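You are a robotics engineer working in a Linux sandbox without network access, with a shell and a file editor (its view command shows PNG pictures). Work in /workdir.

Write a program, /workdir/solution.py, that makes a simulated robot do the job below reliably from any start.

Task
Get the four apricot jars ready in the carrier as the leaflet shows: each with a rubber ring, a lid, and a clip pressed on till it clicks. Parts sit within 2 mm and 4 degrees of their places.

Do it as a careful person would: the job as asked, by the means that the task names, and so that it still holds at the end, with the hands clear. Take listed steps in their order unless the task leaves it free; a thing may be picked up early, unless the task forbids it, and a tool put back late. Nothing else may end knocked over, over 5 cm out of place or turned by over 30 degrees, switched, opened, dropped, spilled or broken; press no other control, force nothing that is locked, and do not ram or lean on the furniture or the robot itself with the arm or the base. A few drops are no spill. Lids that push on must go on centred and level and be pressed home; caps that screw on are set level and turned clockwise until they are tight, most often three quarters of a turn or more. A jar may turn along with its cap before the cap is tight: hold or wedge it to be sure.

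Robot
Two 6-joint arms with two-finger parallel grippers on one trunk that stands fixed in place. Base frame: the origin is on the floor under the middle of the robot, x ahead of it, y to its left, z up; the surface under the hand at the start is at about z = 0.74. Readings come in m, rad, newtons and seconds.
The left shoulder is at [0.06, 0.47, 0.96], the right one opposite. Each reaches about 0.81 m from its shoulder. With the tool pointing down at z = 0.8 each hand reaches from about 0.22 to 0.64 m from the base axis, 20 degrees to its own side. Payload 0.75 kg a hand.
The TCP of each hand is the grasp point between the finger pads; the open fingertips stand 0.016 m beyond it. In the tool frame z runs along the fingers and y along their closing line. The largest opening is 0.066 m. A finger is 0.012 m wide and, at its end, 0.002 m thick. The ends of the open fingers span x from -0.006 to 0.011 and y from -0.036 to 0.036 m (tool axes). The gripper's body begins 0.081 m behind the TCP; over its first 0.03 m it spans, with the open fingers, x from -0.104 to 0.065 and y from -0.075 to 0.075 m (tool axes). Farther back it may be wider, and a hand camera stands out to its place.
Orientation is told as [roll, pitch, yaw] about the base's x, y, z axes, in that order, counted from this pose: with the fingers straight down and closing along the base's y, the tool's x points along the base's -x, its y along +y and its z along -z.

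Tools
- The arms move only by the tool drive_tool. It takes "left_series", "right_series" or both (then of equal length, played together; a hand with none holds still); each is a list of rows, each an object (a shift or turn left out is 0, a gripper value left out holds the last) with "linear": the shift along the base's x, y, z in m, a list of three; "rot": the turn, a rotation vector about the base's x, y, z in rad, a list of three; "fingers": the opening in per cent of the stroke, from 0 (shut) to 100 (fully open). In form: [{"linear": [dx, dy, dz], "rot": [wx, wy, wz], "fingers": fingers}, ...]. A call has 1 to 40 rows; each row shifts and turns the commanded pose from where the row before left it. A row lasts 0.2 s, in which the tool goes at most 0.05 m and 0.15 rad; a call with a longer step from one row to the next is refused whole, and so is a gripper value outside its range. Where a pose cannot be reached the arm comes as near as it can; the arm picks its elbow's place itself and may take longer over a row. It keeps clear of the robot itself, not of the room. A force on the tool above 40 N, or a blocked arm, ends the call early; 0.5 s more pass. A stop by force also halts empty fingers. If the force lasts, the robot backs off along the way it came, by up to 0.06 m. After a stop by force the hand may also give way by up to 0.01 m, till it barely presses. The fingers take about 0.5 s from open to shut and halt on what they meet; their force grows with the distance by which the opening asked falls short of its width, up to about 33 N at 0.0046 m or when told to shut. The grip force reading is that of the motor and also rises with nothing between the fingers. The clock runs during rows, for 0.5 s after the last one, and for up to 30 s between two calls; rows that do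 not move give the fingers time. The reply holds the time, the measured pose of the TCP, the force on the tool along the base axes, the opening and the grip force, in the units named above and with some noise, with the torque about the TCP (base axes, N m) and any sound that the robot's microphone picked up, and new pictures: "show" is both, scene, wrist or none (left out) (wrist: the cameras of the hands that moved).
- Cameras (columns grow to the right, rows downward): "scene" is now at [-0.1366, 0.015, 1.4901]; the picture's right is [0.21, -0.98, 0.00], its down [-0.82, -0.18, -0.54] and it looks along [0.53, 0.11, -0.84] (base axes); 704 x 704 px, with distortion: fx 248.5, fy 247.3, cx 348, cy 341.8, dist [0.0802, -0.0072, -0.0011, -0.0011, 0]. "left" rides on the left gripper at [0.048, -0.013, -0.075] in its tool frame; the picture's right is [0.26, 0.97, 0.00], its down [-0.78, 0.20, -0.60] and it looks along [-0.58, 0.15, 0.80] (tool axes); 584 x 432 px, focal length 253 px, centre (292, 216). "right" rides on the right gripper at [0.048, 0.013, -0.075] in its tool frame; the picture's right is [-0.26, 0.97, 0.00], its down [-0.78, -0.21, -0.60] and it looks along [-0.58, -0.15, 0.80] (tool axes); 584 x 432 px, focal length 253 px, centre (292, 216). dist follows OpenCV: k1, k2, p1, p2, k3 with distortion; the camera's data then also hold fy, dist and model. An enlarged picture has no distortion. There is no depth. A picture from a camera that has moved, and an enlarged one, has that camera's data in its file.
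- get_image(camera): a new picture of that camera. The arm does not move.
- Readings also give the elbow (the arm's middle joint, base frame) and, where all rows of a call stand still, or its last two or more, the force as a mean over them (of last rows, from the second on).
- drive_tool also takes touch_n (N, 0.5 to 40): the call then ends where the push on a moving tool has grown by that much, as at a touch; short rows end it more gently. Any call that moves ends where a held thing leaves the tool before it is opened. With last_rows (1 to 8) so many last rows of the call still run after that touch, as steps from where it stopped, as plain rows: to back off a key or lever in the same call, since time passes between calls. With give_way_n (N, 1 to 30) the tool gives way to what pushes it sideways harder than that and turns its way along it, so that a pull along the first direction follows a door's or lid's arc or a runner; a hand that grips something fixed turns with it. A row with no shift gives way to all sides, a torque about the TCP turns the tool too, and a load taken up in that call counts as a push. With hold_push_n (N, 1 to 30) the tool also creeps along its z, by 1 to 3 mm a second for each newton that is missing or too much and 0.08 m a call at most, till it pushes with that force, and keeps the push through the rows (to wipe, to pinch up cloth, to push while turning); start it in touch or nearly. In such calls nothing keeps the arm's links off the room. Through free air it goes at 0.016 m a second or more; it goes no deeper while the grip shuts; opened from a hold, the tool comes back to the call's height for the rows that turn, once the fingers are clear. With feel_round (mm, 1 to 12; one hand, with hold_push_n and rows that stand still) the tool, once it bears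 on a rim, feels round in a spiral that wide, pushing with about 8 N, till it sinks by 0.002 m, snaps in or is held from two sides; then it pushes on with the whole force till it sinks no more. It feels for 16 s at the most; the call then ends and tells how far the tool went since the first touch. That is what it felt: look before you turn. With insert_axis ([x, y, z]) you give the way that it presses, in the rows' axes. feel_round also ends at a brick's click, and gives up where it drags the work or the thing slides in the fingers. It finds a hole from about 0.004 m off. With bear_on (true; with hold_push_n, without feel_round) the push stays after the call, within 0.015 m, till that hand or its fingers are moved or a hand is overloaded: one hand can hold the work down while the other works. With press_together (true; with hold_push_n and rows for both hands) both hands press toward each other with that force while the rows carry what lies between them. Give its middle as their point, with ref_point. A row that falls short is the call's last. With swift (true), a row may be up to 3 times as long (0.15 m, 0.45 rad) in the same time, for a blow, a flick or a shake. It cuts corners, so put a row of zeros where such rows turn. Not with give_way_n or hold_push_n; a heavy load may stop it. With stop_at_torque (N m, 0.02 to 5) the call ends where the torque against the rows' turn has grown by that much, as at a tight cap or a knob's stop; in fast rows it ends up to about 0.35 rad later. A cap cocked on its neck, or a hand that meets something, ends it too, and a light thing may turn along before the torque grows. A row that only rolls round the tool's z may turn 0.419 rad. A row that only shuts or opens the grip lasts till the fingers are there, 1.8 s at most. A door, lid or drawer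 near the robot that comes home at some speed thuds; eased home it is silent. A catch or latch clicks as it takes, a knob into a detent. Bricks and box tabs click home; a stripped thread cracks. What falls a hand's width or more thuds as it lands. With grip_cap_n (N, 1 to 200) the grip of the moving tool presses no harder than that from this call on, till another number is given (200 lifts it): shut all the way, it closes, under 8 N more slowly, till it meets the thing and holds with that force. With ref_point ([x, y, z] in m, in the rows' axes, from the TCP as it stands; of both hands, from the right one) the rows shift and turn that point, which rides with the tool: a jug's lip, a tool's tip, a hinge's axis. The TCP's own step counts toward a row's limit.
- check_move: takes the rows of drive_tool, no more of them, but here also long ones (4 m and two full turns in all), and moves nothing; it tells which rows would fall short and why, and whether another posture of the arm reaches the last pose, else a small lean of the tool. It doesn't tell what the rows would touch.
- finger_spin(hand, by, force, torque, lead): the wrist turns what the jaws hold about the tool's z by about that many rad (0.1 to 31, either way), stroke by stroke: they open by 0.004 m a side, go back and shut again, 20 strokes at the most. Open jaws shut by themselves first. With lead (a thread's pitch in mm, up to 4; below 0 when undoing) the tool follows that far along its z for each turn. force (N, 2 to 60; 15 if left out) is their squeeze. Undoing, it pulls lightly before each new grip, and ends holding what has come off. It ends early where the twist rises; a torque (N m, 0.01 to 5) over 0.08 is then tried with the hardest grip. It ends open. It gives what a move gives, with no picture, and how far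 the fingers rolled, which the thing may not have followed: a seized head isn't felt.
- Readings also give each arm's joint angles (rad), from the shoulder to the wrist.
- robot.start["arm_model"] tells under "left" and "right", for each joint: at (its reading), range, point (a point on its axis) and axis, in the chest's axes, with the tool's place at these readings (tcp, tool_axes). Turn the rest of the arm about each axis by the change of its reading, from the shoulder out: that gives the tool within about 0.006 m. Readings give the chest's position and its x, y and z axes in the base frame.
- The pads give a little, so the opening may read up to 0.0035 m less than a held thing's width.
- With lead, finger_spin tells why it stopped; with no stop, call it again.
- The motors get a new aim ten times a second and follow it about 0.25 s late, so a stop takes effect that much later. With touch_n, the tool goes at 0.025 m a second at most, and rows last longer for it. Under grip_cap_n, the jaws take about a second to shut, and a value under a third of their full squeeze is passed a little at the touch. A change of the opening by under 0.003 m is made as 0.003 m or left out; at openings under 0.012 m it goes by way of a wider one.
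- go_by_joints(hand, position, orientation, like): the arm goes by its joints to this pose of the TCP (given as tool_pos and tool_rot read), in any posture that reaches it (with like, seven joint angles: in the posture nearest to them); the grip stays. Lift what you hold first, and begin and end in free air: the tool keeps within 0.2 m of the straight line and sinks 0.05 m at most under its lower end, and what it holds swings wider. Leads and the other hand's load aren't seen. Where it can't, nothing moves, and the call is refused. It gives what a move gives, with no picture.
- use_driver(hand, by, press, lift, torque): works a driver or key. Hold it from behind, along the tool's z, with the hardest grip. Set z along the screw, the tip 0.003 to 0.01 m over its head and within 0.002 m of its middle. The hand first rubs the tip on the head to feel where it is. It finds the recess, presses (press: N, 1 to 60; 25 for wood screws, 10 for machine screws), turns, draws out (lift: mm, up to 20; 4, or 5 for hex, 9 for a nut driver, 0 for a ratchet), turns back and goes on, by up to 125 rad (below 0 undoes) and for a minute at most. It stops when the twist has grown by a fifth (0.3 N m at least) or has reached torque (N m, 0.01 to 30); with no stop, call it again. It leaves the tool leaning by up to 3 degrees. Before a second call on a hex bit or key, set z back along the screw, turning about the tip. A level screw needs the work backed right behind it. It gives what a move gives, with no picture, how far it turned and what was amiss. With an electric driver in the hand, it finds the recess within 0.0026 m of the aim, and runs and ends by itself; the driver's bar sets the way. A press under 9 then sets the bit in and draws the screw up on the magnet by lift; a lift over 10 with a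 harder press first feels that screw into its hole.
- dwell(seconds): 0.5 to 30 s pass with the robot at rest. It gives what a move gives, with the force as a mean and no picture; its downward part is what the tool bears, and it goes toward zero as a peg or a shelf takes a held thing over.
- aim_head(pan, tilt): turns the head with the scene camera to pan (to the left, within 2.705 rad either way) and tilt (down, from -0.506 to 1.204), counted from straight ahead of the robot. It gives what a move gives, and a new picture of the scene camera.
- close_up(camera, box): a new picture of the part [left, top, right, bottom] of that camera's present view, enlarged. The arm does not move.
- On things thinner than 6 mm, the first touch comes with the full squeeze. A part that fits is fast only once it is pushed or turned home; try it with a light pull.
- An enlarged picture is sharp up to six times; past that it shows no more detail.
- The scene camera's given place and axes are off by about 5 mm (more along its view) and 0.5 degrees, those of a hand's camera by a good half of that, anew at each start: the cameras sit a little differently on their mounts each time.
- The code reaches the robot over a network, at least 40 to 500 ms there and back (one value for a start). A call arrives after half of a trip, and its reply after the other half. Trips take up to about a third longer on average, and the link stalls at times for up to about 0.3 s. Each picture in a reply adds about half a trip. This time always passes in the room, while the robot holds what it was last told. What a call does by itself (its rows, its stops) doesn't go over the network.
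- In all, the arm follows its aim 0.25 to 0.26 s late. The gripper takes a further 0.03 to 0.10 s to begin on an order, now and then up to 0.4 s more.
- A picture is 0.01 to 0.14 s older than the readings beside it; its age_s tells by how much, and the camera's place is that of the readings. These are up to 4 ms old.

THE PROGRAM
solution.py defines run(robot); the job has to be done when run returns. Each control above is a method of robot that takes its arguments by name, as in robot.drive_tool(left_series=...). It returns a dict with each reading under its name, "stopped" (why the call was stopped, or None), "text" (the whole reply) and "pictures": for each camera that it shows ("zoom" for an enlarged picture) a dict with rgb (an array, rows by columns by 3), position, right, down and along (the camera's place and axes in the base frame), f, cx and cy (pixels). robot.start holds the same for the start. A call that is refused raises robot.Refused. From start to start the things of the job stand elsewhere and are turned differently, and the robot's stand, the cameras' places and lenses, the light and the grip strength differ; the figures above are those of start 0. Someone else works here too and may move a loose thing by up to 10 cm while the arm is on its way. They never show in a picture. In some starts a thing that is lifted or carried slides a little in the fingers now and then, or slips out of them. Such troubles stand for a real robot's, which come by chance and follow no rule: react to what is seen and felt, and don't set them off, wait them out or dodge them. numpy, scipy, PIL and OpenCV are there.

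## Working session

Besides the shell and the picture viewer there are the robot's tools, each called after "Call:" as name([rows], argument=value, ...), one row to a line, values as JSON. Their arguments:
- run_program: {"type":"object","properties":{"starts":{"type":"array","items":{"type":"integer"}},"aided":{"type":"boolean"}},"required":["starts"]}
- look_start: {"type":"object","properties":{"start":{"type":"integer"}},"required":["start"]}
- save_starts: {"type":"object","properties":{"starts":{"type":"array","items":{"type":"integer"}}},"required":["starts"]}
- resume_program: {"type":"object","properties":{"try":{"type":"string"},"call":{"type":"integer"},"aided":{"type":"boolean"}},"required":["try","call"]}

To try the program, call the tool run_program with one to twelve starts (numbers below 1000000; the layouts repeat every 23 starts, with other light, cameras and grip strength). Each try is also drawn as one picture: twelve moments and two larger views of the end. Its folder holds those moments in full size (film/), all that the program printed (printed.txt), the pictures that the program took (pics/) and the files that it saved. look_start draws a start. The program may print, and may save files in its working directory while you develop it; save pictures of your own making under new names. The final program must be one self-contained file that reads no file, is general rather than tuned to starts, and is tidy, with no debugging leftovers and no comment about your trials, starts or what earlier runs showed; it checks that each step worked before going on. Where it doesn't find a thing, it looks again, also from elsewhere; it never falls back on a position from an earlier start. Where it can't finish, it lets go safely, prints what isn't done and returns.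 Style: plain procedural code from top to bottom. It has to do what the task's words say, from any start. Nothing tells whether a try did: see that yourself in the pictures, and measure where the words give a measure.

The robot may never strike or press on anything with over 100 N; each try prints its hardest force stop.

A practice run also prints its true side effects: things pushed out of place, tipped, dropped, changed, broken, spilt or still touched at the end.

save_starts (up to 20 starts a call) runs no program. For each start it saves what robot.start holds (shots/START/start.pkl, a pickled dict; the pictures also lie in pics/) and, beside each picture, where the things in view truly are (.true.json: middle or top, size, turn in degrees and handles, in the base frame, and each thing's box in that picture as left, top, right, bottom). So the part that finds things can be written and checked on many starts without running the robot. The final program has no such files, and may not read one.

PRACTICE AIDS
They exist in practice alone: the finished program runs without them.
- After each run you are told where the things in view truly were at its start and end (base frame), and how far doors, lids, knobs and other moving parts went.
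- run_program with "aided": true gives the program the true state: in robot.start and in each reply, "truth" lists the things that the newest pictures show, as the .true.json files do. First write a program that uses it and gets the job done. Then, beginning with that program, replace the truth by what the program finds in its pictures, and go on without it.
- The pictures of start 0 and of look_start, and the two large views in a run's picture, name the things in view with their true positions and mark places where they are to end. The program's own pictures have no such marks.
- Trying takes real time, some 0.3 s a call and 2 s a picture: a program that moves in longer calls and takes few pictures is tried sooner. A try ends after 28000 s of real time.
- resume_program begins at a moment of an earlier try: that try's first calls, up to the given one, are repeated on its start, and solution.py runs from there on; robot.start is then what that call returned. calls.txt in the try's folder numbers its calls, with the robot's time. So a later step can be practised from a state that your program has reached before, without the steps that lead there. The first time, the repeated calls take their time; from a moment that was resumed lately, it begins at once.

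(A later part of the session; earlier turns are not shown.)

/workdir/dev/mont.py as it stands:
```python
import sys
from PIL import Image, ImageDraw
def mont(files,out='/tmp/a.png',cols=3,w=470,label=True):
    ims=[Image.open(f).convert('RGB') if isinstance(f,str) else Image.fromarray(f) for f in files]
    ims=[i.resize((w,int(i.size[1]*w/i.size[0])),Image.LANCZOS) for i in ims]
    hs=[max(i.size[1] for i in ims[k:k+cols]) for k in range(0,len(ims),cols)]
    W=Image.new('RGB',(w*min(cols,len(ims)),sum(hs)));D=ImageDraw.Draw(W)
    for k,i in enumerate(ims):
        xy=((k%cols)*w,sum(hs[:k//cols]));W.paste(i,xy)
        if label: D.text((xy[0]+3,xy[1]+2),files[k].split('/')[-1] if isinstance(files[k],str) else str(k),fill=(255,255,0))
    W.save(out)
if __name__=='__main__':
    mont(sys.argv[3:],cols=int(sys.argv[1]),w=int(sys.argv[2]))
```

```bash
cd /workdir; cat src/h_*.py src/i_*.py
```

```text
# ---------------------------------------------------------------- choosing grips
#
# A grip is the tool's pose in a part's frame. It comes in as many versions as the part has turns about its
# axis that change nothing. A part that no grip takes from where it lies to its seat goes by way of the table.

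PAD = np.array([0.0035, 0, 0.009])
TIP_CORNERS = np.array([[FINGER[0, 1], 0, FINGER[0, 0]], [FINGER[0, 2], 0, FINGER[0, 0]]])
RING_WALL = np.array([0, -(RING_INNER + RING_OUTER) / 2, 0])
NARROW = 0.016
HOP_COST = 3.0


def new_grip(tool, cost, opening=STROKE, seats=True):
    return {"tool": tool, "cost": cost, "opening": opening, "seats": seats}


def pad_grip(point, azimuth, tilt):
    return leaning(point, azimuth, tilt) @ shift(*-PAD)


def tip_grip(point, tilt, roll=0.0):
    """A grip with the lowest corner of the fingertips at the height of a point, and about over it."""
    tool = leaning(point, 0, tilt, roll)
    corners = carry(tool, TIP_CORNERS)
    low, lead = corners[corners[:, 2].argmin()], 0.6 * min(1, abs(tilt) / (30 * DEG))
    return shift(point[0] - lead * low[0] - (1 - lead) * corners[:, 0].mean(), 0, point[2] - low[2]) @ tool


def clip_grip(point, tilt):
    """A grip with the pads across the clip's length, and with the fingertips short of its far rim."""
    tool, side = pad_grip(point, np.pi / 2, tilt), np.sign(np.sin(tilt))
    beyond = (side * carry(tool, TIP_CORNERS)[:, 1]).max() - CLIP_HALF_WIDTH + 0.0008
    return shift(0, -side * max(0, beyond) * (abs(np.sin(tilt)) > 0.4), 0) @ tool


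ALL_ROUND = np.r_[-165:181:15, 38, 52, 128, 142, -38, -52, -128, -142] * DEG
LEANS = np.array([-38, -28, -15, 0, 12, 22, 30, 37, 43, 48, 53]) * DEG
GRIPS = {
    "jar": [new_grip(pad_grip(height * Z, 0, tilt), cost) for height, cost in ((0.06, 0), (0.045, 0.3), (0.026, 1))
            for tilt in ALL_ROUND],
    "ring": [new_grip(tip_grip(RING_WALL - (RING_HALF - 0.0003) * Z, tilt * np.cos(roll), roll), 0, NARROW)
             for tilt in LEANS for roll in (0, np.pi)],
    "lid": [new_grip(tip_grip(0.0025 * Z, tilt), 0) for tilt in LEANS],
    "clip": [new_grip(clip_grip(-0.006 * Z, tilt), 0) for tilt in ALL_ROUND]
    + [new_grip(clip_grip([x, 0, -0.010], side * tilt * DEG), 2.5, NARROW, False)
       for x in (-0.03, 0.03) for side in (-1, 1) for tilt in (75, 90, 105)],
}
SPINS = {"jar": turns(24), "ring": turns(24), "lid": turns(24), "clip": turns(2)}

# How a part lies when it is put on the table in between.
STOPOVER_LIES = {"jar": np.vstack([turns(1), turns(12) @ ON_SIDE]), "ring": turns(1), "lid": turns(1), 
                 "clip": np.vstack([turns(18) @ ON_SIDE, turns(3, np.pi) @ UPSIDE_DOWN])}


def ring_over(height, forward):
    """A ring over its seat, with its wall at a height over the lip, and its far side dipped."""
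    return shift(0, forward, JAR_HEIGHT - FLANGE_TOP + height) @ shift(*RING_WALL) @ spin(0, -8 * DEG) @ shift(*-RING_WALL)


# Where each kind of part sits over its jar's foot, and the poses, counted from there, by which it goes on.
SEATS = {"jar": 0.0, "ring": FLANGE_TOP + RING_HALF, "lid": FLANGE_TOP + 0.004, "clip": 0.1035}
WAYS_ON = {"jar": shift(0, 0, [0.032, 0.008, 0.001]),
           "ring": np.array([ring_over(0.016, 0.002), ring_over(0.006, 0.001), ring_over(0.0019, -0.0003)]),
           "lid": shift(0, 0, [0.02, 0.009, 0.0]),
           "clip": shift(0, 0, [0.031, 0.01, 0.002])}


def levelled(kind, pose):
    """A round part's pose, turned about its axis until its x axis is level."""
    return pose if kind == "clip" or abs(pose[2, 2]) > 0.9999 else pose @ spin(2, np.arctan2(-pose[2, 0], pose[2, 1]))


def tool_costs(arm, relief, tools, opening):
    """What speaks against each tool pose: the arm's posture, the hand's lean and the want of room."""
    costs = np.full(len(tools), np.inf)
    at = np.flatnonzero((tools[:, 2, 2] < -0.25) & (np.abs(tools[:, 2, 1]) < 0.5))
    if len(at):
        costs[at] = (posture_costs(joints_for(arm, tools[at])) + (1 + tools[at, 2, 2]) ** 2 * 3 + 8 * tools[at, 2, 1] ** 2
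                     + np.where(joint_room(joints_for(arm, shift(0, 0, 0.035) @ tools[at])) > 0, 0, np.inf))
        at = at[np.isfinite(costs[at])]
    if len(at):
        costs[at] += np.where(clearance(relief, tools[at], hand_body(opening)) > -0.0012, 0, [np.inf, 2.5, 0.6]).sum(1)
    return costs


def grip_costs(s, relief, kind, pose, way=np.eye(4)):
    """The cost of each version of each grip for each arm, on a part at a pose."""
    grips = GRIPS[kind]
    tools = (levelled(kind, pose) @ SPINS[kind] @ way)[None] @ np.array([grip["tool"] for grip in grips])[:, None]
    costs = np.full((len(HANDS), *tools.shape[:2]), np.inf)
    for opening in {grip["opening"] for grip in grips}:
        same = [grip["opening"] == opening for grip in grips]
        for k, hand in enumerate(HANDS):
            costs[k, same] = tool_costs(s[hand], relief, tools[same].reshape(-1, 4, 4), opening).reshape(-1, tools.shape[1])
    overhang = np.linalg.norm((carry(tools, PAD[None]) - carry(pose, KINDS[kind]["centre"]))[..., 0, :2], axis=-1)
    return costs + 30 * KINDS[kind]["weight"] * overhang + np.array([grip["cost"] for grip in grips])[:, None] / 2


def stopovers(s, relief, kind):
    """Poses on free parts of the table in which a part can be put down."""
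    model, table = KINDS[kind], s["board"][2, 3] + TABLE
    spots = [spot for spot in s["spots"] if relief[cells_of(spot + np.multiply.outer((0, 0.025, 0.045), spokes(16)))].max() < table + 0.001]
    lies = STOPOVER_LIES[kind] @ shift(*-model["centre"])
    lies = shift(0, 0, -carry(lies, model["body"])[..., 2].min(1)) @ lies
    return [shift(*spot) @ lie for spot in spots[:6] for lie in lies]


def seat_pose(s, kind, pocket):
    """Where a part is to sit in a pocket, or on the jar that stands there."""
    jar = seated(s, "jar", pocket)
    foot_place = carry(s["board"], POCKETS[pocket])[0] if jar is None or kind == "jar" else jar["pose"][:3, 3]
    return shift(*foot_place + SEATS[kind] * Z - s["board"][:3, 3]) @ s["board"] @ spin(2, np.pi / 2)


def seated(s, kind, pocket):
    return next((thing for thing in s["things"] if thing["kind"] == kind and thing["pocket"] == pocket), None)


def plan_hop(s, things, pocket):
    """The first move of the cheapest way to bring one of some things of a kind to its seat; None if there is no way."""
    kind, relief = things[0]["kind"], relief_of(s, things[0] if len(things) == 1 else None)
    goals = [seat_pose(s, kind, pocket)]
    ends = grip_costs(s, relief, kind, goals[0], WAYS_ON[kind][-1]).min(2)[None]
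    ends[..., [not grip["seats"] for grip in GRIPS[kind]]] = np.inf
    starts = np.array([grip_costs(s, relief_of(s, thing), kind, thing["pose"]) + thing["failed"] for thing in things])
    onward = np.zeros(1)
    if (starts.min(3) + ends).min() > HOP_COST + 1:
        goals += stopovers(s, relief, kind)
        ends = np.concatenate([ends, *[grip_costs(s, relief, kind, goal).min(2)[None] for goal in goals[1:]]])
        hops = (ends[:, None] + ends[None]).min((2, 3)) + HOP_COST
        onward = np.r_[0, np.full(len(goals) - 1, np.inf)]
        for _ in range(3):
            onward = np.minimum(onward, (hops + onward).min(1))
    totals = starts.min(3)[:, None] + ends + onward[:, None, None]
    thing, goal, hand, grip = np.unravel_index(totals.argmin(), totals.shape)
    if np.isinf(totals.min()):
        return None
    version = starts[thing, hand, grip].argmin()
    tool = levelled(kind, things[thing]["pose"]) @ SPINS[kind][version] @ GRIPS[kind][grip]["tool"]
    return {"thing": things[thing], "arm": s[HANDS[hand]], "grip": GRIPS[kind][grip], "tool": tool, "goal": goals[goal],
            "pocket": pocket if goal == 0 else None, "choice": (hand, grip, version), "cost": totals.min()}


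# ---------------------------------------------------------------- measuring from close by

def look_at(s, arm, point, size, subject=None, then=None):
    """A close view from a hand's camera of what lies within a distance of a point."""
    q, gaze = looking_postures(s, arm, point[None], 0.075 + 2 * size + np.array([0, 0.04, 0.09]), 0.01)
    if not len(q):
        raise Mishap("the %s arm cannot look there" % arm["hand"])
    eyes = (tool_at(arm, q) @ mount(arm))[:, :3, 3]
    marks = point + 0.6 * min(size, 0.04) * spokes(6)
    rays = marks[:, None] + np.linspace(0.2, 1, 14)[:, None] * (eyes[:, None, None] - marks[:, None])
    blocked = (rays[..., 2] < relief_of(s, subject)[cells_of(rays)][..., 0]).any(2).mean(1)
    costs = (posture_costs(q) + 8 * blocked + 25 * (gaze[:, 2] + 0.87) ** 2 + 10 * np.linalg.norm(eyes - point, axis=1)
             + 0.15 * np.abs(q - (arm["q"] if then is None else then)).sum(1))
    travel(s, arm, q[costs.argmin()], STROKE)
    return hand_view(s, arm, around(point, size + 0.012))


def measured(view, kind, guesses, slack):
    """The pose near one of some guesses that suits a view best, and its merit.

    A round part that seems to lie nearly level is taken as level, unless that suits the view less well.
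    """
    pose = max((refined(view, kind, guess, slack) for guess in guesses), key=lambda pose: merit(view, kind, pose))
    best, axis = merit(view, kind, pose), pose[:3, 2]
    true_axis = unit(axis * ([0, 0, 1] if abs(axis[2]) > 0.7 else [1, 1, 0]))
    if kind != "clip" and axis @ true_axis > np.cos(6 * DEG):
        level = nudged(pose, np.r_[0, 0, 0, np.cross(axis, true_axis)])
        level = fit_pose([view], KINDS[kind]["shape"], level, [0.003] * 3 + [1e-4, 1e-4, 0.05], (5, 3, 2, 1.5, 1.5))[0]
        if merit(view, kind, level) > best - 0.04:
            return level, max(best, merit(view, kind, level))
    return pose, best


def remeasure(s, view, thing, widely):
    """Measures a thing in a close view, also trying other ways to lie if asked; False if it is not there."""
    kind, view, guesses = thing["kind"], screened(s, view, thing), [thing["pose"]]
    if widely:
        cell = max(2, round(0.0013 * pixels_per_metre(view, centre_of(thing))))
        others = sweep(view, kind, body_of(thing)[:, 2].min(), around(centre_of(thing), 0.014), cell)
        guesses += [pose for pose in others if overlap(thing, {"kind": kind, "pose": pose})][:6]
    pose, quality = measured(view, kind, guesses, 1.5 if widely else 1)
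    note("see", kind, "%.2f" % quality, "moved", mm(centre_of(dict(thing, pose=pose)) - centre_of(thing)), vs(s, dict(thing, pose=pose)), shot(view, kind, pose))
    if quality > 0.42:
        thing["pose"] = pose
    return quality > 0.42


def measure_hold(s, arm, view):
    """Measures how the hand holds its load."""
    kind = arm["load"]["kind"]
    guess = view["tool"] @ arm["hold"]
    pose = max((refined(view, kind, guess, slack) for slack in (0.7, 2.5)), key=lambda pose: merit(view, kind, pose))
    note("hold", kind, "%.2f" % merit(view, kind, pose), mm(gap(arm["hold"], inv(view["tool"]) @ pose)), vs(s, dict(arm["load"], pose=pose)), shot(view, kind, pose))
    if merit(view, kind, pose) < 0.38:
        raise Mishap("the %s is not seen in the hand" % kind)
    arm["hold"] = inv(view["tool"]) @ pose


def measure_jar(s, view, jar):
    """Measures where a jar stands in its pocket, as this view has it."""
    on_top = [thing for thing in s["things"] if thing["pocket"] == jar["pocket"] and thing["kind"] in ("lid", "clip")]
    view = hiding(screened(s, view, jar), [body_of(thing)[::9] for thing in on_top])
    spread = np.array([0.0015, 0.0015, 0.0006, 1e-3, 1e-3, 1e-4])
    cell = max(2, round(0.001 * pixels_per_metre(view, centre_of(jar))))
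    pose = search_pose(view, jar_shape, jar["pose"], centre_of(jar), spread, (cell, (cell + 1) // 2, 1))
    pose, _, share, hits = fit_pose([view], jar_shape, pose, spread, (3, 2, 1.5), jar["pose"])
    note("base %.2f" % share, hits, mm(pose[:3, 3] - jar["pose"][:3, 3]), vs(s, dict(jar, pose=pose)), shot(view, "jar", pose))
    if share < 0.35 or hits < 25:
        raise Mishap("the jar is not seen in its pocket")
    return pose


def search_around(s, kind):
    """Looks over the table with the hands' cameras until a missing part of a kind is found."""
    x, y = grid((-0.2, -0.07, 0.06, 0.19), np.arange(-0.4, 0.5, 0.16))
    points = carry(s["board"], np.c_[x, y, 0 * x])
    for point in sorted(points, key=lambda point: np.linalg.norm(point - s["last seen"])):
        arm = s["left" if point[1] > 0 else "right"]
        use_only(s, arm)
        view = look_at(s, arm, point, 0.11)
        view = hiding(view, [carry(s["leaflet"], LEAFLET_CORNERS)] + [body_of(thing)[::9] for thing in s["things"]])
        known = len(s["things"])
        discover(s, view, kind, around(point, 0.13), 3)
        if len(s["things"]) > known:
            return


def use_only(s, arm):
    for hand in HANDS:
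        if s[hand] is not arm:
            park(s, s[hand])


# ---------------------------------------------------------------- taking and setting down

def gripping(arm, kind):
    return -0.0045 < arm["opening"] - KINDS[kind]["width"] < 0.004 or (kind == "clip" and 0.0002 < arm["opening"] < 0.003)


def pick(s, plan):
    """Takes a thing with a planned grip and lifts it clear."""
    arm, thing, grip = plan["arm"], plan["thing"], plan["grip"]
    kind, relative = thing["kind"], inv(thing["pose"]) @ plan["tool"]
    hover = body_of(thing)[:, 2].max() + 0.005 - carry(plan["tool"], hand_body(grip["opening"])[:16])[:, 2].min()
    approach(s, arm, lifted(plan["tool"], hover), grip["opening"])
    if not remeasure(s, hand_view(s, arm, around(centre_of(thing), KINDS[kind]["size"] + 0.004)), thing, False):
        forget(s, thing)
        raise Mishap("the %s is no longer there" % kind)
    tool = thing["pose"] @ relative
    if np.linalg.norm(gap(plan["tool"], tool) * [1, 1, 1, 0.03, 0.03, 0.03]) > 0.006:
        raise Mishap("the %s has moved" % kind)
    thing["failed"][plan["choice"]] += 2
    settle(s, arm, lifted(tool, hover), PAD, 0.0006, 0.002)
    glide(s, arm, lifted(tool, 0.004), free=False)
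    settle(s, arm, lifted(tool, 0.004), PAD, 0.001, tries=2)
    glide(s, arm, lifted(tool, -0.001 * (kind == "ring")), free=False)
    note("at grip", mm(gap(tool, tool_now(arm))))
    set_fingers(s, arm, 0)
    note("shut", last(arm), mm(gap(tool, tool_now(arm))))
    if not gripping(arm, kind):
        set_fingers(s, arm, grip["opening"])
        raise Mishap("the fingers missed the " + kind)
    hold = inv(grip["tool"])
    arm.update(load=thing, hold=hold, push=-KINDS[kind]["weight"], push_at=carry(hold, KINDS[kind]["centre"])[0],
               release=min(grip["opening"], STROKE - 0.0001))
    withdraw(s, arm)


def way_down(kind, goal, pocket):
    """The poses by which a part comes to its goal, for each of its versions."""
    versions = (levelled(kind, goal) @ SPINS[kind])[:, None]
    return shift(0, 0, [0.02, 0.006, 0.0005]) @ versions if pocket is None else versions @ WAYS_ON[kind]


def way_costs(s, arm, relief, ways):
    return tool_costs(arm, relief, ways[:, -1] @ inv(arm["hold"]), arm["release"])


def deliver(s, arm, goal, pocket):
    """Sets the load down at a goal: its seat in a pocket, or a place on the table."""
    thing = arm["load"]
    kind, ways = thing["kind"], way_down(thing["kind"], goal, pocket)
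    relief = relief_of(s, thing)
    way = ways[way_costs(s, arm, relief, ways).argmin()]
    approach(s, arm, way[0] @ inv(arm["hold"]))
    if not gripping(arm, kind):
        raise Mishap("the %s has slipped out" % kind)
    jar = None if pocket is None else seated(s, "jar", pocket)
    centre = carry(way[0], KINDS[kind]["centre"])[0]
    view = hand_view(s, arm, np.vstack([around(centre, KINDS[kind]["size"] + 0.004)]
                                       + [around(jar["pose"][:3, 3] + 0.08 * Z, 0.033) for jar in [jar] if jar]))
    measure_hold(s, arm, view)
    if jar:
        thing["pose"] = view["tool"] @ arm["hold"]
        held = [body_of(thing)[::9]] * (kind != "ring")
        way = shift(*measure_jar(s, hiding(view, held), jar)[:3, 3] - jar["pose"][:3, 3]) @ way
    if np.isinf(way_costs(s, arm, relief, lifted(way[-1], np.array([0.002]))[None] if False else shift(0, 0, 0.002) @ way[None])[0]):
        note("COST INF")
    tools, point = way @ inv(arm["hold"]), arm["hold"][:3, 3]
    s["heard"] = ""
    settle(s, arm, tools[0], point, 0.0006, 0.002)
    glide(s, arm, tools[1])
    settle(s, arm, tools[1], point, 0.0004)
    glide(s, arm, tools[2], free=False)
    note("at goal", mm(carry(tool_now(arm), point)[0] - way[-1][:3, 3]), mm(gap(tools[2], tool_now(arm))[3:]), last(arm))
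    if kind == "clip" and pocket is not None:
        press_home(s, arm, shift(0, 0, -0.001) @ tools[2])
    bear_down(s, arm, arm["q"], 0)
    thing.update(pose=way[-1] if pocket is None else way[-1] @ inv(WAYS_ON[kind][-1]), failed=0 * thing["failed"])
    set_fingers(s, arm, arm["release"])
    arm["load"] = None
    withdraw(s, arm)


def press_home(s, arm, tool):
    """Presses a held clip down, harder and harder, until it snaps."""
    arm["push_at"] = arm["hold"][:3, 3]
    for force in (3, 6, 10, 14, 18, 22, 26, 30):
        if "snap" not in s["heard"]:
            bear_down(s, arm, joints_for(arm, tool), force)
            note("press", force, mm(carry(tool_now(arm), arm["push_at"])[0] - carry(tool, arm["push_at"])[0]), last(arm), quiet="snap" not in s["heard"] and force < 22)


def check_seat(s, arm, thing, pocket):
    """Looks whether a part sits in its place, and enters it there if so."""
    kind = thing["kind"]
    view = look_at(s, arm, centre_of(thing), KINDS[kind]["size"] + 0.015, thing)
    if not remeasure(s, view, thing, False) and not remeasure(s, view, thing, True):
        forget(s, thing)
        raise Mishap("the %s is not where it was put" % kind)
    thing["pocket"] = pocket
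    if kind == "jar":
        board = fit_pose([screened(s, view)], board_shape, s["board"], [0.002] * 3 + [0.003] * 3, (6, 4, 3, 2, 1.5))
        note("board", mm(gap(s["board"], board[0])), board[2:], shot(screened(s, view), "board", board[0]))
        seat = carry(board[0], POCKETS[pocket])[0]
    else:
        seat = measure_jar(s, view, seated(s, "jar", pocket))[:3, 3] + SEATS[kind] * Z
    miss = thing["pose"][:3, 3] - seat
    lean, turn = np.arccos(min(1, thing["pose"][2, 2])), np.arcsin(abs(thing["pose"][:3, 0] @ s["board"][:3, 0])) * (kind == "clip")
    note("SEAT", kind, pocket, mm(miss), "lean %.1f turn %.1f" % (lean / DEG, turn / DEG), s["heard"], "TRUE", true_seat(s, kind, pocket))
    thing["pose"][:3, 3] = seat_pose(s, kind, pocket)[:3, 3] + miss
    if np.hypot(*miss[:2]) > 0.0025 or abs(miss[2]) > 0.0025 or max(lean, turn) > 5 * DEG:
        thing["pocket"] = None
        raise Mishap("the %s does not sit right" % kind)


def set_aside(s, arm):
    """Puts the load on the table."""
    withdraw(s, arm)
    kind, relief = arm["load"]["kind"], relief_of(s, arm["load"])
    deliver(s, arm, min(stopovers(s, relief, kind), key=lambda goal: way_costs(s, arm, relief, way_down(kind, goal, None)).min()), None)


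def recover(s, arm):
    """Leaves an arm empty and in the clear after a mishap."""
    thing = arm["load"]
    if thing is not None and gripping(arm, thing["kind"]):
        arm["push"] = -KINDS[thing["kind"]]["weight"]
        return set_aside(s, arm)
    if thing is not None:
        s["last seen"] = tool_now(arm)[:3, 3]
        arm.update(load=None, push=0.0)
        forget(s, thing)
    withdraw(s, arm)


# ---------------------------------------------------------------- the job

def next_plan(s, kind, pocket):
    """Finds the parts of a kind, measures the handiest from close by, and plans its next move."""
    use_only(s, None)
    survey(s)
    loose = [thing for thing in of_kind(s, kind) if thing["pocket"] is None]
    if not loose:
        s["mirages"] = []
        search_around(s, kind)
        loose = [thing for thing in of_kind(s, kind) if thing["pocket"] is None]
    if not loose:
        raise Mishap("no %s is found" % kind)
    in_the_way = [thing for thing in loose if overlap(thing, {"kind": kind, "pose": seat_pose(s, kind, pocket)})]
    plan = plan_hop(s, in_the_way or loose, pocket)
    thing = plan["thing"] if plan else loose[0]
    arm = plan["arm"] if plan else s["left" if centre_of(thing)[1] > 0 else "right"]
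    use_only(s, arm)
    s["last seen"] = centre_of(thing)
    view = look_at(s, arm, centre_of(thing), KINDS[kind]["size"], thing, plan and joints_for(arm, plan["tool"]))
    if not remeasure(s, view, thing, True):
        forget(s, thing)
        s["mirages"].append(thing)
        raise Mishap("the %s is not where it seemed to be" % kind)
    plan = plan_hop(s, [thing], pocket)
    if plan is None:
        raise Mishap("no grip reaches the " + kind)
    return plan


def bring(s, kind, pocket):
    """Brings a part of a kind to its seat in a pocket."""
    for _ in range(10):
        try:
            for hand in HANDS:
                if s[hand]["load"] is not None or s[hand]["doubt"] > 1:
                    recover(s, s[hand])
            plan = next_plan(s, kind, pocket)
            arm = plan["arm"]
            note("PLAN", kind, pocket, where(s, plan["thing"]), arm["hand"], plan["choice"][1:], "tilt %.0f cost %.1f" % (np.arccos(-plan["tool"][2, 2]) / DEG, plan["cost"]),
                 "seat" if plan["pocket"] is not None else where(s, dict(plan["thing"], pose=plan["goal"])))
            use_only(s, arm)
            pick(s, plan)
            deliver(s, arm, plan["goal"], plan["pocket"])
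            if plan["pocket"] is not None:
                check_seat(s, arm, plan["thing"], pocket)
                return True
        except Mishap as mishap:
            print("Trying again:", mishap)
            for hand in HANDS:
                recover(s, s[hand])
    return False


def begin(robot):
    s = {"robot": robot, "heard": "", "things": [], "mirages": []}
    s["scene"] = new_view(robot.start["pictures"]["scene"], stated_pose(robot.start["pictures"]["scene"]))
    for hand in HANDS:
        s[hand] = dict(new_arm(robot.start, hand), lens=new_view(robot.start["pictures"][hand], np.eye(4)))
    take_readings(s, robot.start)
    for hand in HANDS:
        regain_aim(s, s[hand])
        move(s, s[hand], [park_joints(hand)])
    return s


def prepare(s):
    if not find_board(s):
        raise Mishap("the carrier is not found")
    s["last seen"] = s["board"][:3, 3]
    survey(s)
    for hand in HANDS:
        if not (calibrate(s, s[hand], 14) or calibrate(s, s[hand], 24)):
            raise Mishap("the %s arm could not be calibrated" % hand)
        s[hand]["doubt"] = 0.005
        park(s, s[hand])
```

```bash
cd /workdir; cat dev/devlog.py dev/full.py dev/y1.py dev/lib.py; ls runs | tail; du -sh runs; df -h /workdir | tail -1; nproc; free -m
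```

```text
# ================================================================ development only
import pickle, time, os, sys, traceback, resource
np.set_printoptions(precision=4, suppress=True, linewidth=170)
LOG = []; VIEWS = []; DEV = {"n": 0, "t0": time.time()}
def note(*a, quiet=False):
    if not quiet: print("[%d]" % DEV["n"], *a, file=NOTES, flush=True)
NOTES = open("notes.txt", "w")
_print = print
def print(*a, **k):
    _print(*a, **k)
    if "file" not in k: _print("[%d] PRINT" % DEV["n"], *a, file=NOTES, flush=True)
_command = command
def command(s, name, **kw):
    r = _command(s, name, **kw); DEV["n"] += 1
    d = {k: v for k, v in r.items() if k != "pictures"}
    d.update(call=name, kw=kw, n=DEV["n"], aim={h: np.array(s[h].get("aim", np.zeros(6))) for h in HANDS}, q={h: s[h]["q"].copy() for h in HANDS},
             load={h: s[h]["load"] and s[h]["load"].get("kind") for h in HANDS}, npics=len(r.get("pictures") or {}), lost={h: s[h].get("lost") for h in HANDS})
    LOG.append(d)
    if r.get("truth"): s["truth"] = r["truth"]; d.pop("truth")
    d.pop("text"); DEV["s"] = s
    if r.get("stopped"): note("STOPPED", r["stopped"])
    for line in r["text"].split("\n"):
        if "reach" in line or "heard" in line: note("TEXT", line)
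    return r
_new_view = new_view
def new_view(picture, pose):
    v = _new_view(picture, pose); v["call"] = DEV["n"]; VIEWS.append({k: v[k] for k in ("pose", "f", "centre", "call")}); return v
def strip(x):
    if isinstance(x, dict): return {k: strip(v) for k, v in x.items() if k not in ("robot", "image", "maps")}
    if isinstance(x, list): return [strip(v) for v in x]
    return x
def snapshot(s, name=None):
    light = lambda v: {k: x for k, x in v.items() if k not in ("image", "maps", "hidden")}
    c = {k: v for k, v in s.items() if k not in ("robot", "ground")}; c["scene"] = light(s["scene"])
    for h in HANDS: c[h] = dict(s[h], lens=light(s[h]["lens"]))
    pickle.dump(c, open(name or "state_%d.pkl" % DEV["n"], "wb"))
def finish():
    pickle.dump(LOG, open("log.pkl", "wb"))
    pickle.dump(VIEWS, open("views.pkl", "wb")); pickle.dump(SHOTS, open("shots.pkl", "wb"))
    print("calls", DEV["n"], "pictures", sum(d["npics"] for d in LOG), "real %.0f s" % (time.time() - DEV["t0"]), "cpu %.0f s" % time.process_time(), "rss %.0f MB" % (resource.getrusage(resource.RUSAGE_SELF).ru_maxrss / 1024))
def restore(robot, path):
    s = pickle.load(open(path, "rb")); s["robot"] = robot; return s
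def run(robot):
    try: experiment(robot)
    except Exception: print(traceback.format_exc())
    finally: finish()
def resume(robot, path):
    s = restore(robot, path); take_readings(s, robot.start); s["truth"] = robot.start.get("truth"); lay_ground(s)
    DEV["n"] = int(path.split("_")[-1][:-4])
    return s
NAMES = {"jar": "apricot", "ring": "ring", "lid": "lid", "clip": "clip"}
def mm(v): return "(" + " ".join("%.1f" % (1000 * x) for x in v) + ")"
def where(s, thing):
    p = inv(s["board"]) @ thing["pose"]; c = carry(p, KINDS[thing["kind"]]["centre"])[0] * 1000
    return "@%.0f,%.0f,%.0f t%.0f" % (*c, np.arccos(np.clip(p[2, 2], -1, 1)) / DEG)
def truths(s):
    T = s.get("truth") or []
    T = T["things"] if isinstance(T, dict) else T
    for t in T:
        if "carrier" in t["name"]: DEV["origin"] = np.array(t["centre"]) - [0, 0, 0.015]
    return T
def nearest_true(s, kind, place):
    T = [t for t in truths(s) if NAMES[kind] in t["name"]]
    if not T or "origin" not in DEV: return None, None
    t = min(T, key=lambda t: np.linalg.norm(np.array(t["centre"]) - DEV["origin"] - place))
    return t, np.array(t["centre"]) - DEV["origin"] - place
TRUE_CENTRE = {"jar": 0.049, "ring": 0, "lid": 0.0052, "clip": -0.0066}
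def vs(s, thing):
    p = inv(s["board"]) @ thing["pose"]
    t, e = nearest_true(s, thing["kind"], carry(p, TRUE_CENTRE[thing["kind"]] * Z)[0])
    if t is None or np.linalg.norm(e) > 0.04: return "err ?"
    return "err " + mm(-e) + " tilt %.0f/%.0f" % (np.arccos(np.clip(p[2, 2], -1, 1)) / DEG, t["tilt"])
def true_seat(s, kind, pocket):
    t, e = nearest_true(s, kind, POCKETS[pocket] + (SEATS[kind] + TRUE_CENTRE[kind]) * Z)
    return "?" if t is None or np.linalg.norm(e) > 0.05 else mm(e) + " tilt %.0f yaw %.0f" % (t["tilt"], t["yaw"])
SHOTS = []
def shot(view, kind, pose):
    SHOTS.append(dict(n=view["call"], kind=kind, pose=pose.copy(), cam=view["pose"], tool=view.get("tool"), hidden=np.packbits(view["hidden"]), size=view["size"],
                      board=DEV["s"]["board"], truth=truths(DEV["s"]), origin=DEV.get("origin"), q=view.get("q")))
    return ""
def last(arm):
    d = [d for d in LOG if "time_s" in d][-1]; h = arm["hand"]
    return "F %s open %.1f" % (np.round(d[h + "_wrist_force"]), d[h + "_opening"] * 1000)
def err(arm, T): return np.round(gap(T, tool_now(arm)) * 1000, 1)
def whole(s, kinds=None):
    for kind in kinds or KINDS:
        for pocket in range(len(POCKETS)):
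            if seated(s, kind, pocket) is None:
                if not bring(s, kind, pocket):
                    print("GAVE UP", kind, pocket); return
                snapshot(s); note("snapshot")
    use_only(s, None)
    print("DONE")
def experiment(robot):
    s = begin(robot); prepare(s); s["ready"] = True; snapshot(s); note("snapshot")
    whole(s)
import glob, pickle, json, sys, os
exec("".join(open(f).read() for f in sorted(glob.glob('/workdir/src/[a-z]_*.py'))))
np.set_printoptions(precision=4, suppress=True, linewidth=170)
def note(*a,quiet=False): pass
where=vs=shot=mm=lambda *a:''
from PIL import Image
sys.path.insert(0,'/workdir/dev')
from mont import mont
def loadpic(f):
    c=json.load(open(f.replace('.png','.json')))
    c['rgb']=np.array(Image.open(f).convert('RGB'))
    return c
def runviews(run):
    V=pickle.load(open(run+'/views.pkl','rb')); F=[f for f in sorted(glob.glob(run+'/pics/*.png'),key=lambda f:int(os.path.basename(f).split('_')[0])) if not os.path.basename(f).startswith('000')]
    V=V[len(V)-len(F):]
    return {int(os.path.basename(f).split('_')[0]):(f,v) for f,v in zip(F,V)}
def getview(run,n):
    f,v=runviews(run)[n]; w=new_view(loadpic(f),v['pose'])
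    for k in ('tool','q'):
        if k in v: w[k]=v[k]
    return w
def draw(view,items,scale=1,box=None,label=None,step=1):
    im=np.ascontiguousarray(view['image'].clip(0,255).astype(np.uint8))
    im[view['hidden']>0]=im[view['hidden']>0]//2+np.array([0,0,80],np.uint8)
    o=np.zeros(2)
    if box is not None:
        b=np.round(box).astype(int); pad=cv2.copyMakeBorder(im,2000,2000,2000,2000,cv2.BORDER_CONSTANT); im=np.ascontiguousarray(pad[b[1]+2000:b[3]+2000,b[0]+2000:b[2]+2000]); o=b[:2]
    im=cv2.resize(im,None,fx=scale,fy=scale,interpolation=cv2.INTER_CUBIC)
    for shape,pose in items:
        e=outline_in(view,shape,pose); at,n=trace(view,e,pose)
        idx,nn,off,_=match_edges(view,e,pose,1.5); ok=np.zeros(len(e),bool); ok[idx]=np.abs(off)<0.9
        for p,g in zip(at[::step].clip(-999,9999),ok[::step]): cv2.circle(im,tuple(np.round(((p-o)*scale-0.5)*4).astype(int)),4,(0,255,0) if g else (255,0,255),-1,cv2.LINE_AA,2)
    if label: cv2.putText(im,str(label),(3,12),0,0.4,(255,255,0),1,cv2.LINE_AA)
    return im
def sheet(ims,cols,path='/tmp/a.png'):
    h=max(i.shape[0] for i in ims); w=max(i.shape[1] for i in ims); rows=-(-len(ims)//cols); out=np.zeros((rows*h,cols*w,3),np.uint8)
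    for k,i in enumerate(ims): out[k//cols*h:k//cols*h+i.shape[0],k%cols*w:k%cols*w+i.shape[1]]=i
    Image.fromarray(out).save(path)
027_start14
027_start15
027_start16
027_start17
027_start18
027_start20
027_start21
027_start22
027_start5
028_start0
780M	runs
/dev/vda        252G  2.5G   79G   4% /
2
               total        used        free      shared  buff/cache   available
Mem:            3984         302        3732          13         147        3682
Swap:              0           0           0
```

```bash
cd /workdir; sed -n '/\[4[0-9][0-9]\]/,$p' runs/028_start0/notes.txt | cut -c1-230 | head -120
```

```text
[408] at goal (-0.3 0.7 1.2) (3.1 1.2 1.9) F [ 3.  4. -1.] open 51.8
[413] see lid 0.92 moved (-0.1 0.3 0.3) err (0.1 -0.3 0.1) tilt 0/0 
[413] base 0.69 73 (-0.0 -0.1 0.2) err (-0.5 -0.7 -0.4) tilt 0/0 
[413] SEAT lid 1 (-0.3 0.3 0.2) lean 0.0 turn 0.0  TRUE (-1.0 0.0 -0.2) tilt 0 yaw 89
[413] snapshot
[419] see lid 0.90 moved (-0.2 -0.0 0.1) err (0.2 -0.0 0.1) tilt 0/0 
[419] PLAN lid 2 @-43,-250,5 t0 right (np.int64(5), np.int64(10)) tilt 22 cost 0.6 seat
[422] see lid 0.79 moved (0.2 0.4 -0.0) err (0.4 0.4 0.0) tilt 0/0 
[428] at grip (0.5 0.3 -0.4 0.1 -3.2 0.0)
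[429] shut F [-3. -2. -1.] open 52.6 (0.2 0.3 -0.2 -0.9 -1.2 -1.0)
[433] hold lid 0.79 (-1.2 0.6 -0.1 -2.6 0.6 1.0) err (-0.3 -0.1 -0.8) tilt 1/1 
[433] base 0.72 81 (-0.0 -0.2 -0.5) err (-0.8 -0.3 -0.6) tilt 0/0 
[451] at goal (-0.7 -0.6 0.8) (-2.2 2.9 0.1) F [-2. -1. -1.] open 52.6
[456] see lid 0.93 moved (0.2 -0.8 0.5) err (-0.5 -0.1 0.2) tilt 0/0 
[456] base 0.50 53 (-1.1 -1.6 0.1) err (-1.8 -1.7 0.0) tilt 0/0 
[456] SEAT lid 2 (1.3 0.6 -0.1) lean 0.0 turn 0.0  TRUE (-1.0 -1.0 -0.2) tilt 0 yaw 150
[456] snapshot
[462] see lid 0.86 moved (-0.5 0.3 0.6) err (0.3 0.1 0.2) tilt 0/0 
[462] PLAN lid 3 @-43,-330,5 t0 right (np.int64(7), np.int64(8)) tilt 37 cost 0.9 seat
[465] see lid 0.78 moved (-0.1 0.0 -0.3) err (0.1 0.2 -0.1) tilt 0/0 
[470] at grip (0.2 -0.1 1.4 -2.1 -4.3 0.1)
[471] shut F [-3.  0.  1.] open 52.6 (-0.4 0.1 2.1 -0.6 -1.1 2.3)
[475] hold lid 0.73 (1.0 0.4 1.1 1.7 -0.9 -1.3) err (-0.2 -0.1 -0.2) tilt 1/1 
[475] base 0.74 81 (-0.5 -2.0 0.1) err (0.1 0.2 -0.4) tilt 0/0 
[486] at goal (0.5 -0.3 0.6) (1.3 -3.5 -5.5) F [ 0.  0. -0.] open 52.6
[491] see lid 0.93 moved (0.9 -0.7 0.6) err (0.0 -0.5 0.4) tilt 0/0 
[491] base 0.54 58 (-0.3 -2.2 -0.1) err (0.3 0.0 -0.6) tilt 0/0 
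[491] SEAT lid 3 (0.8 -0.5 0.8) lean 0.0 turn 0.0  TRUE (-0.0 -1.0 -0.2) tilt 0 yaw -165
[491] snapshot
[497] see clip 0.76 moved (0.2 -0.2 -0.4) err ? 
[497] PLAN clip 0 @-179,-218,-4 t90 right (np.int64(29), np.int64(0)) tilt 38 cost 1.2 seat
[500] see clip 0.79 moved (0.2 0.2 0.1) err ? 
[507] at grip (0.3 0.7 2.0 2.0 -2.0 1.7)
[508] shut F [1. 3. 0.] open 61.2 (0.1 0.6 2.2 2.0 -1.3 0.7)
[512] hold clip 0.65 (0.3 0.3 2.3 -0.6 3.0 -6.0) err ? 
[512] base 0.62 66 (-0.9 1.0 0.1) err (-0.6 -0.0 -0.5) tilt 0/0 
[523] at goal (-0.1 -0.7 -0.1) (-1.8 3.8 0.8) F [-4. -7. -0.] open 61.2
[527] TEXT heard: snap
[527] press 14 (-0.3 -1.4 -0.8) F [ 4.  4. 13.] open 61.2
[532] see clip 0.67 moved (0.2 -0.1 0.3) err ? 
[532] base 0.51 55 (-0.6 0.9 -0.3) err (-0.3 -0.2 -0.9) tilt 0/0 
[532] SEAT clip 0 (-0.0 0.0 0.7) lean 0.4 turn 0.1 snap TRUE ?
[532] snapshot
[538] see clip 0.71 moved (-1.7 -0.8 2.5) err (0.1 0.1 -0.2) tilt 0/0 
[538] PLAN clip 1 @-85,235,17 t0 left (np.int64(9), np.int64(1)) tilt 30 cost 3.3 seat
[541] see clip 0.75 moved (0.0 0.1 -0.1) err (0.2 0.2 -0.3) tilt 0/0 
[544] at grip (-0.8 0.5 -2.2 5.2 5.0 0.1)
[545] shut F [-5.  1.  1.] open 61.2 (-0.4 0.3 -1.5 3.5 4.0 -1.9)
[549] hold clip 0.57 (0.4 0.7 -1.7 -5.1 -9.5 -2.0) err (-0.5 -0.2 -0.6) tilt 1/1 
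[549] base 0.00 0 (0.0 0.0 0.0) err (-0.5 -0.5 -0.5) tilt 0/0 
[549] PRINT Trying again: the jar is not seen in its pocket
[551] TEXT left hand out of reach, approached as far as the arm can: row 39 (row 39: joint 2 at its end (1 is at the shoulder); short by 0.022 m and 0.14 rad)
[554] hold clip 0.64 (-0.2 0.0 0.5 9.5 -1.6 2.9) err (-0.2 1.1 -1.0) tilt 77/77 
[554] COST INF
[563] TEXT left hand out of reach, approached as far as the arm can: row 9 (row 9: joint 2 at its end (1 is at the shoulder); short by 0.005 m and 0.035 rad)
[572] at goal (-21.8 81.1 34.4) (-222.5 -66.0 -119.8) F [-6. 13.  2.] open 61.2
[581] gone clip @-180,-28,-3 t90 0.0037784456848432807
[581] found clip @70,-179,25 t10 0.68
[583] see clip 0.72 moved (0.3 0.7 -0.3) err (0.1 0.8 -0.2) tilt 90/90 
[583] PLAN clip 1 @-101,361,6 t90 left (np.int64(14), np.int64(1)) tilt 45 cost 6.2 seat
[586] see clip 0.71 moved (0.4 -0.4 0.3) err (0.5 0.4 0.1) tilt 90/90 
[592] at grip (-0.3 -0.5 0.7 -2.1 -1.3 -0.2)
[593] shut F [-1. -0.  0.] open 61.2 (-0.2 -1.1 0.9 -1.1 -2.4 -4.5)
[597] hold clip 0.66 (-0.5 0.7 0.0 -1.1 -10.5 0.2) err (0.1 -0.1 -0.4) tilt 1/1 
[597] base 0.64 18 (0.2 -0.3 0.6) err (-0.3 -0.8 0.1) tilt 0/0 
[597] PRINT Trying again: the jar is not seen in its pocket
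[601] hold clip 0.64 (0.9 0.0 1.5 15.3 21.2 0.8) err (0.7 -0.4 -0.8) tilt 91/91 
[604] at goal (-0.2 0.3 0.5) (2.8 -1.3 -1.9) F [ 0.  3. -0.] open 61.2
[613] TEXT left hand out of reach, approached as far as the arm can: row 26 (row 26: the arm would meet the robot's body; short by 0.014 m and 0.052 rad)
[614] see clip 0.53 moved (0.5 0.8 0.2) err (0.1 0.4 0.6) tilt 94/90 
[614] PLAN clip 1 @-179,-98,-2 t94 left (np.int64(8), np.int64(1)) tilt 49 cost 3.7 seat
[614] PRINT Traceback (most recent call last):
  File "solution.py", line 1681, in run
    try: experiment(robot)
         ~~~~~~~~~~^^^^^^^
  File "solution.py", line 1733, in experiment
    whole(s)
    ~~~~~^^^
  File "solution.py", line 1726, in whole
    if not bring(s, kind, pocket):
           ~~~~~^^^^^^^^^^^^^^^^^
  File "solution.py", line 1603, in bring
    pick(s, plan)
    ~~~~^^^^^^^^^
  File "solution.py", line 1439, in pick
    approach(s, arm, lifted(plan["tool"], hover), grip["opening"])
    ~~~~~~~~^^^^^^^^^^^^^^^^^^^^^^^^^^^^^^^^^^^^^^^^^^^^^^^^^^^^^^
  File "solution.py", line 1093, in approach
    travel(s, arm, joints_for(arm, clear_above(s, arm, tool, opening)), opening)
    ~~~~~~^^^^^^^^^^^^^^^^^^^^^^^^^^^^^^^^^^^^^^^^^^^^^^^^^^^^^^^^^^^^^^^^^^^^^^
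  File "solution.py", line 1057, in travel
    regain_aim(s, arm)
    ~~~~~~~~~~^^^^^^^^
  File "solution.py", line 242, in regain_aim
    command(s, "go_by_joints", hand=arm["hand"], position=tool[:3, 3].tolist(),
    ~~~~~~~^^^^^^^^^^^^^^^^^^^^^^^^^^^^^^^^^^^^^^^^^^^^^^^^^^^^^^^^^^^^^^^^^^^^
            orientation=Rotation.from_matrix((tool @ DOWN)[:3, :3]).as_euler("xyz").tolist(),
            ^^^^^^^^^^^^^^^^^^^^^^^^^^^^^^^^^^^^^^^^^^^^^^^^^^^^^^^^^^^^^^^^^^^^^^^^^^^^^^^^^
            like=np.insert(aim * JOINT_SIGNS[arm["hand"]], 2, 0).tolist())
            ^^^^^^^^^^^^^^^^^^^^^^^^^^^^^^^^^^^^^^^^^^^^^^^^^^^^^^^^^^^^^^
  File "solution.py", line 1651, in command
    r = _command(s, name, **kw); DEV["n"] += 1
  File "solution.py", line 178, in command
    reply = getattr(s["robot"], name)(**arguments)
           ~~~~~~~~~~~~^^
Refused: it found no way there; nothing moved

[614] PRINT calls 614 pictures 145 real 1023 s cpu 56 s rss 415 MB
```

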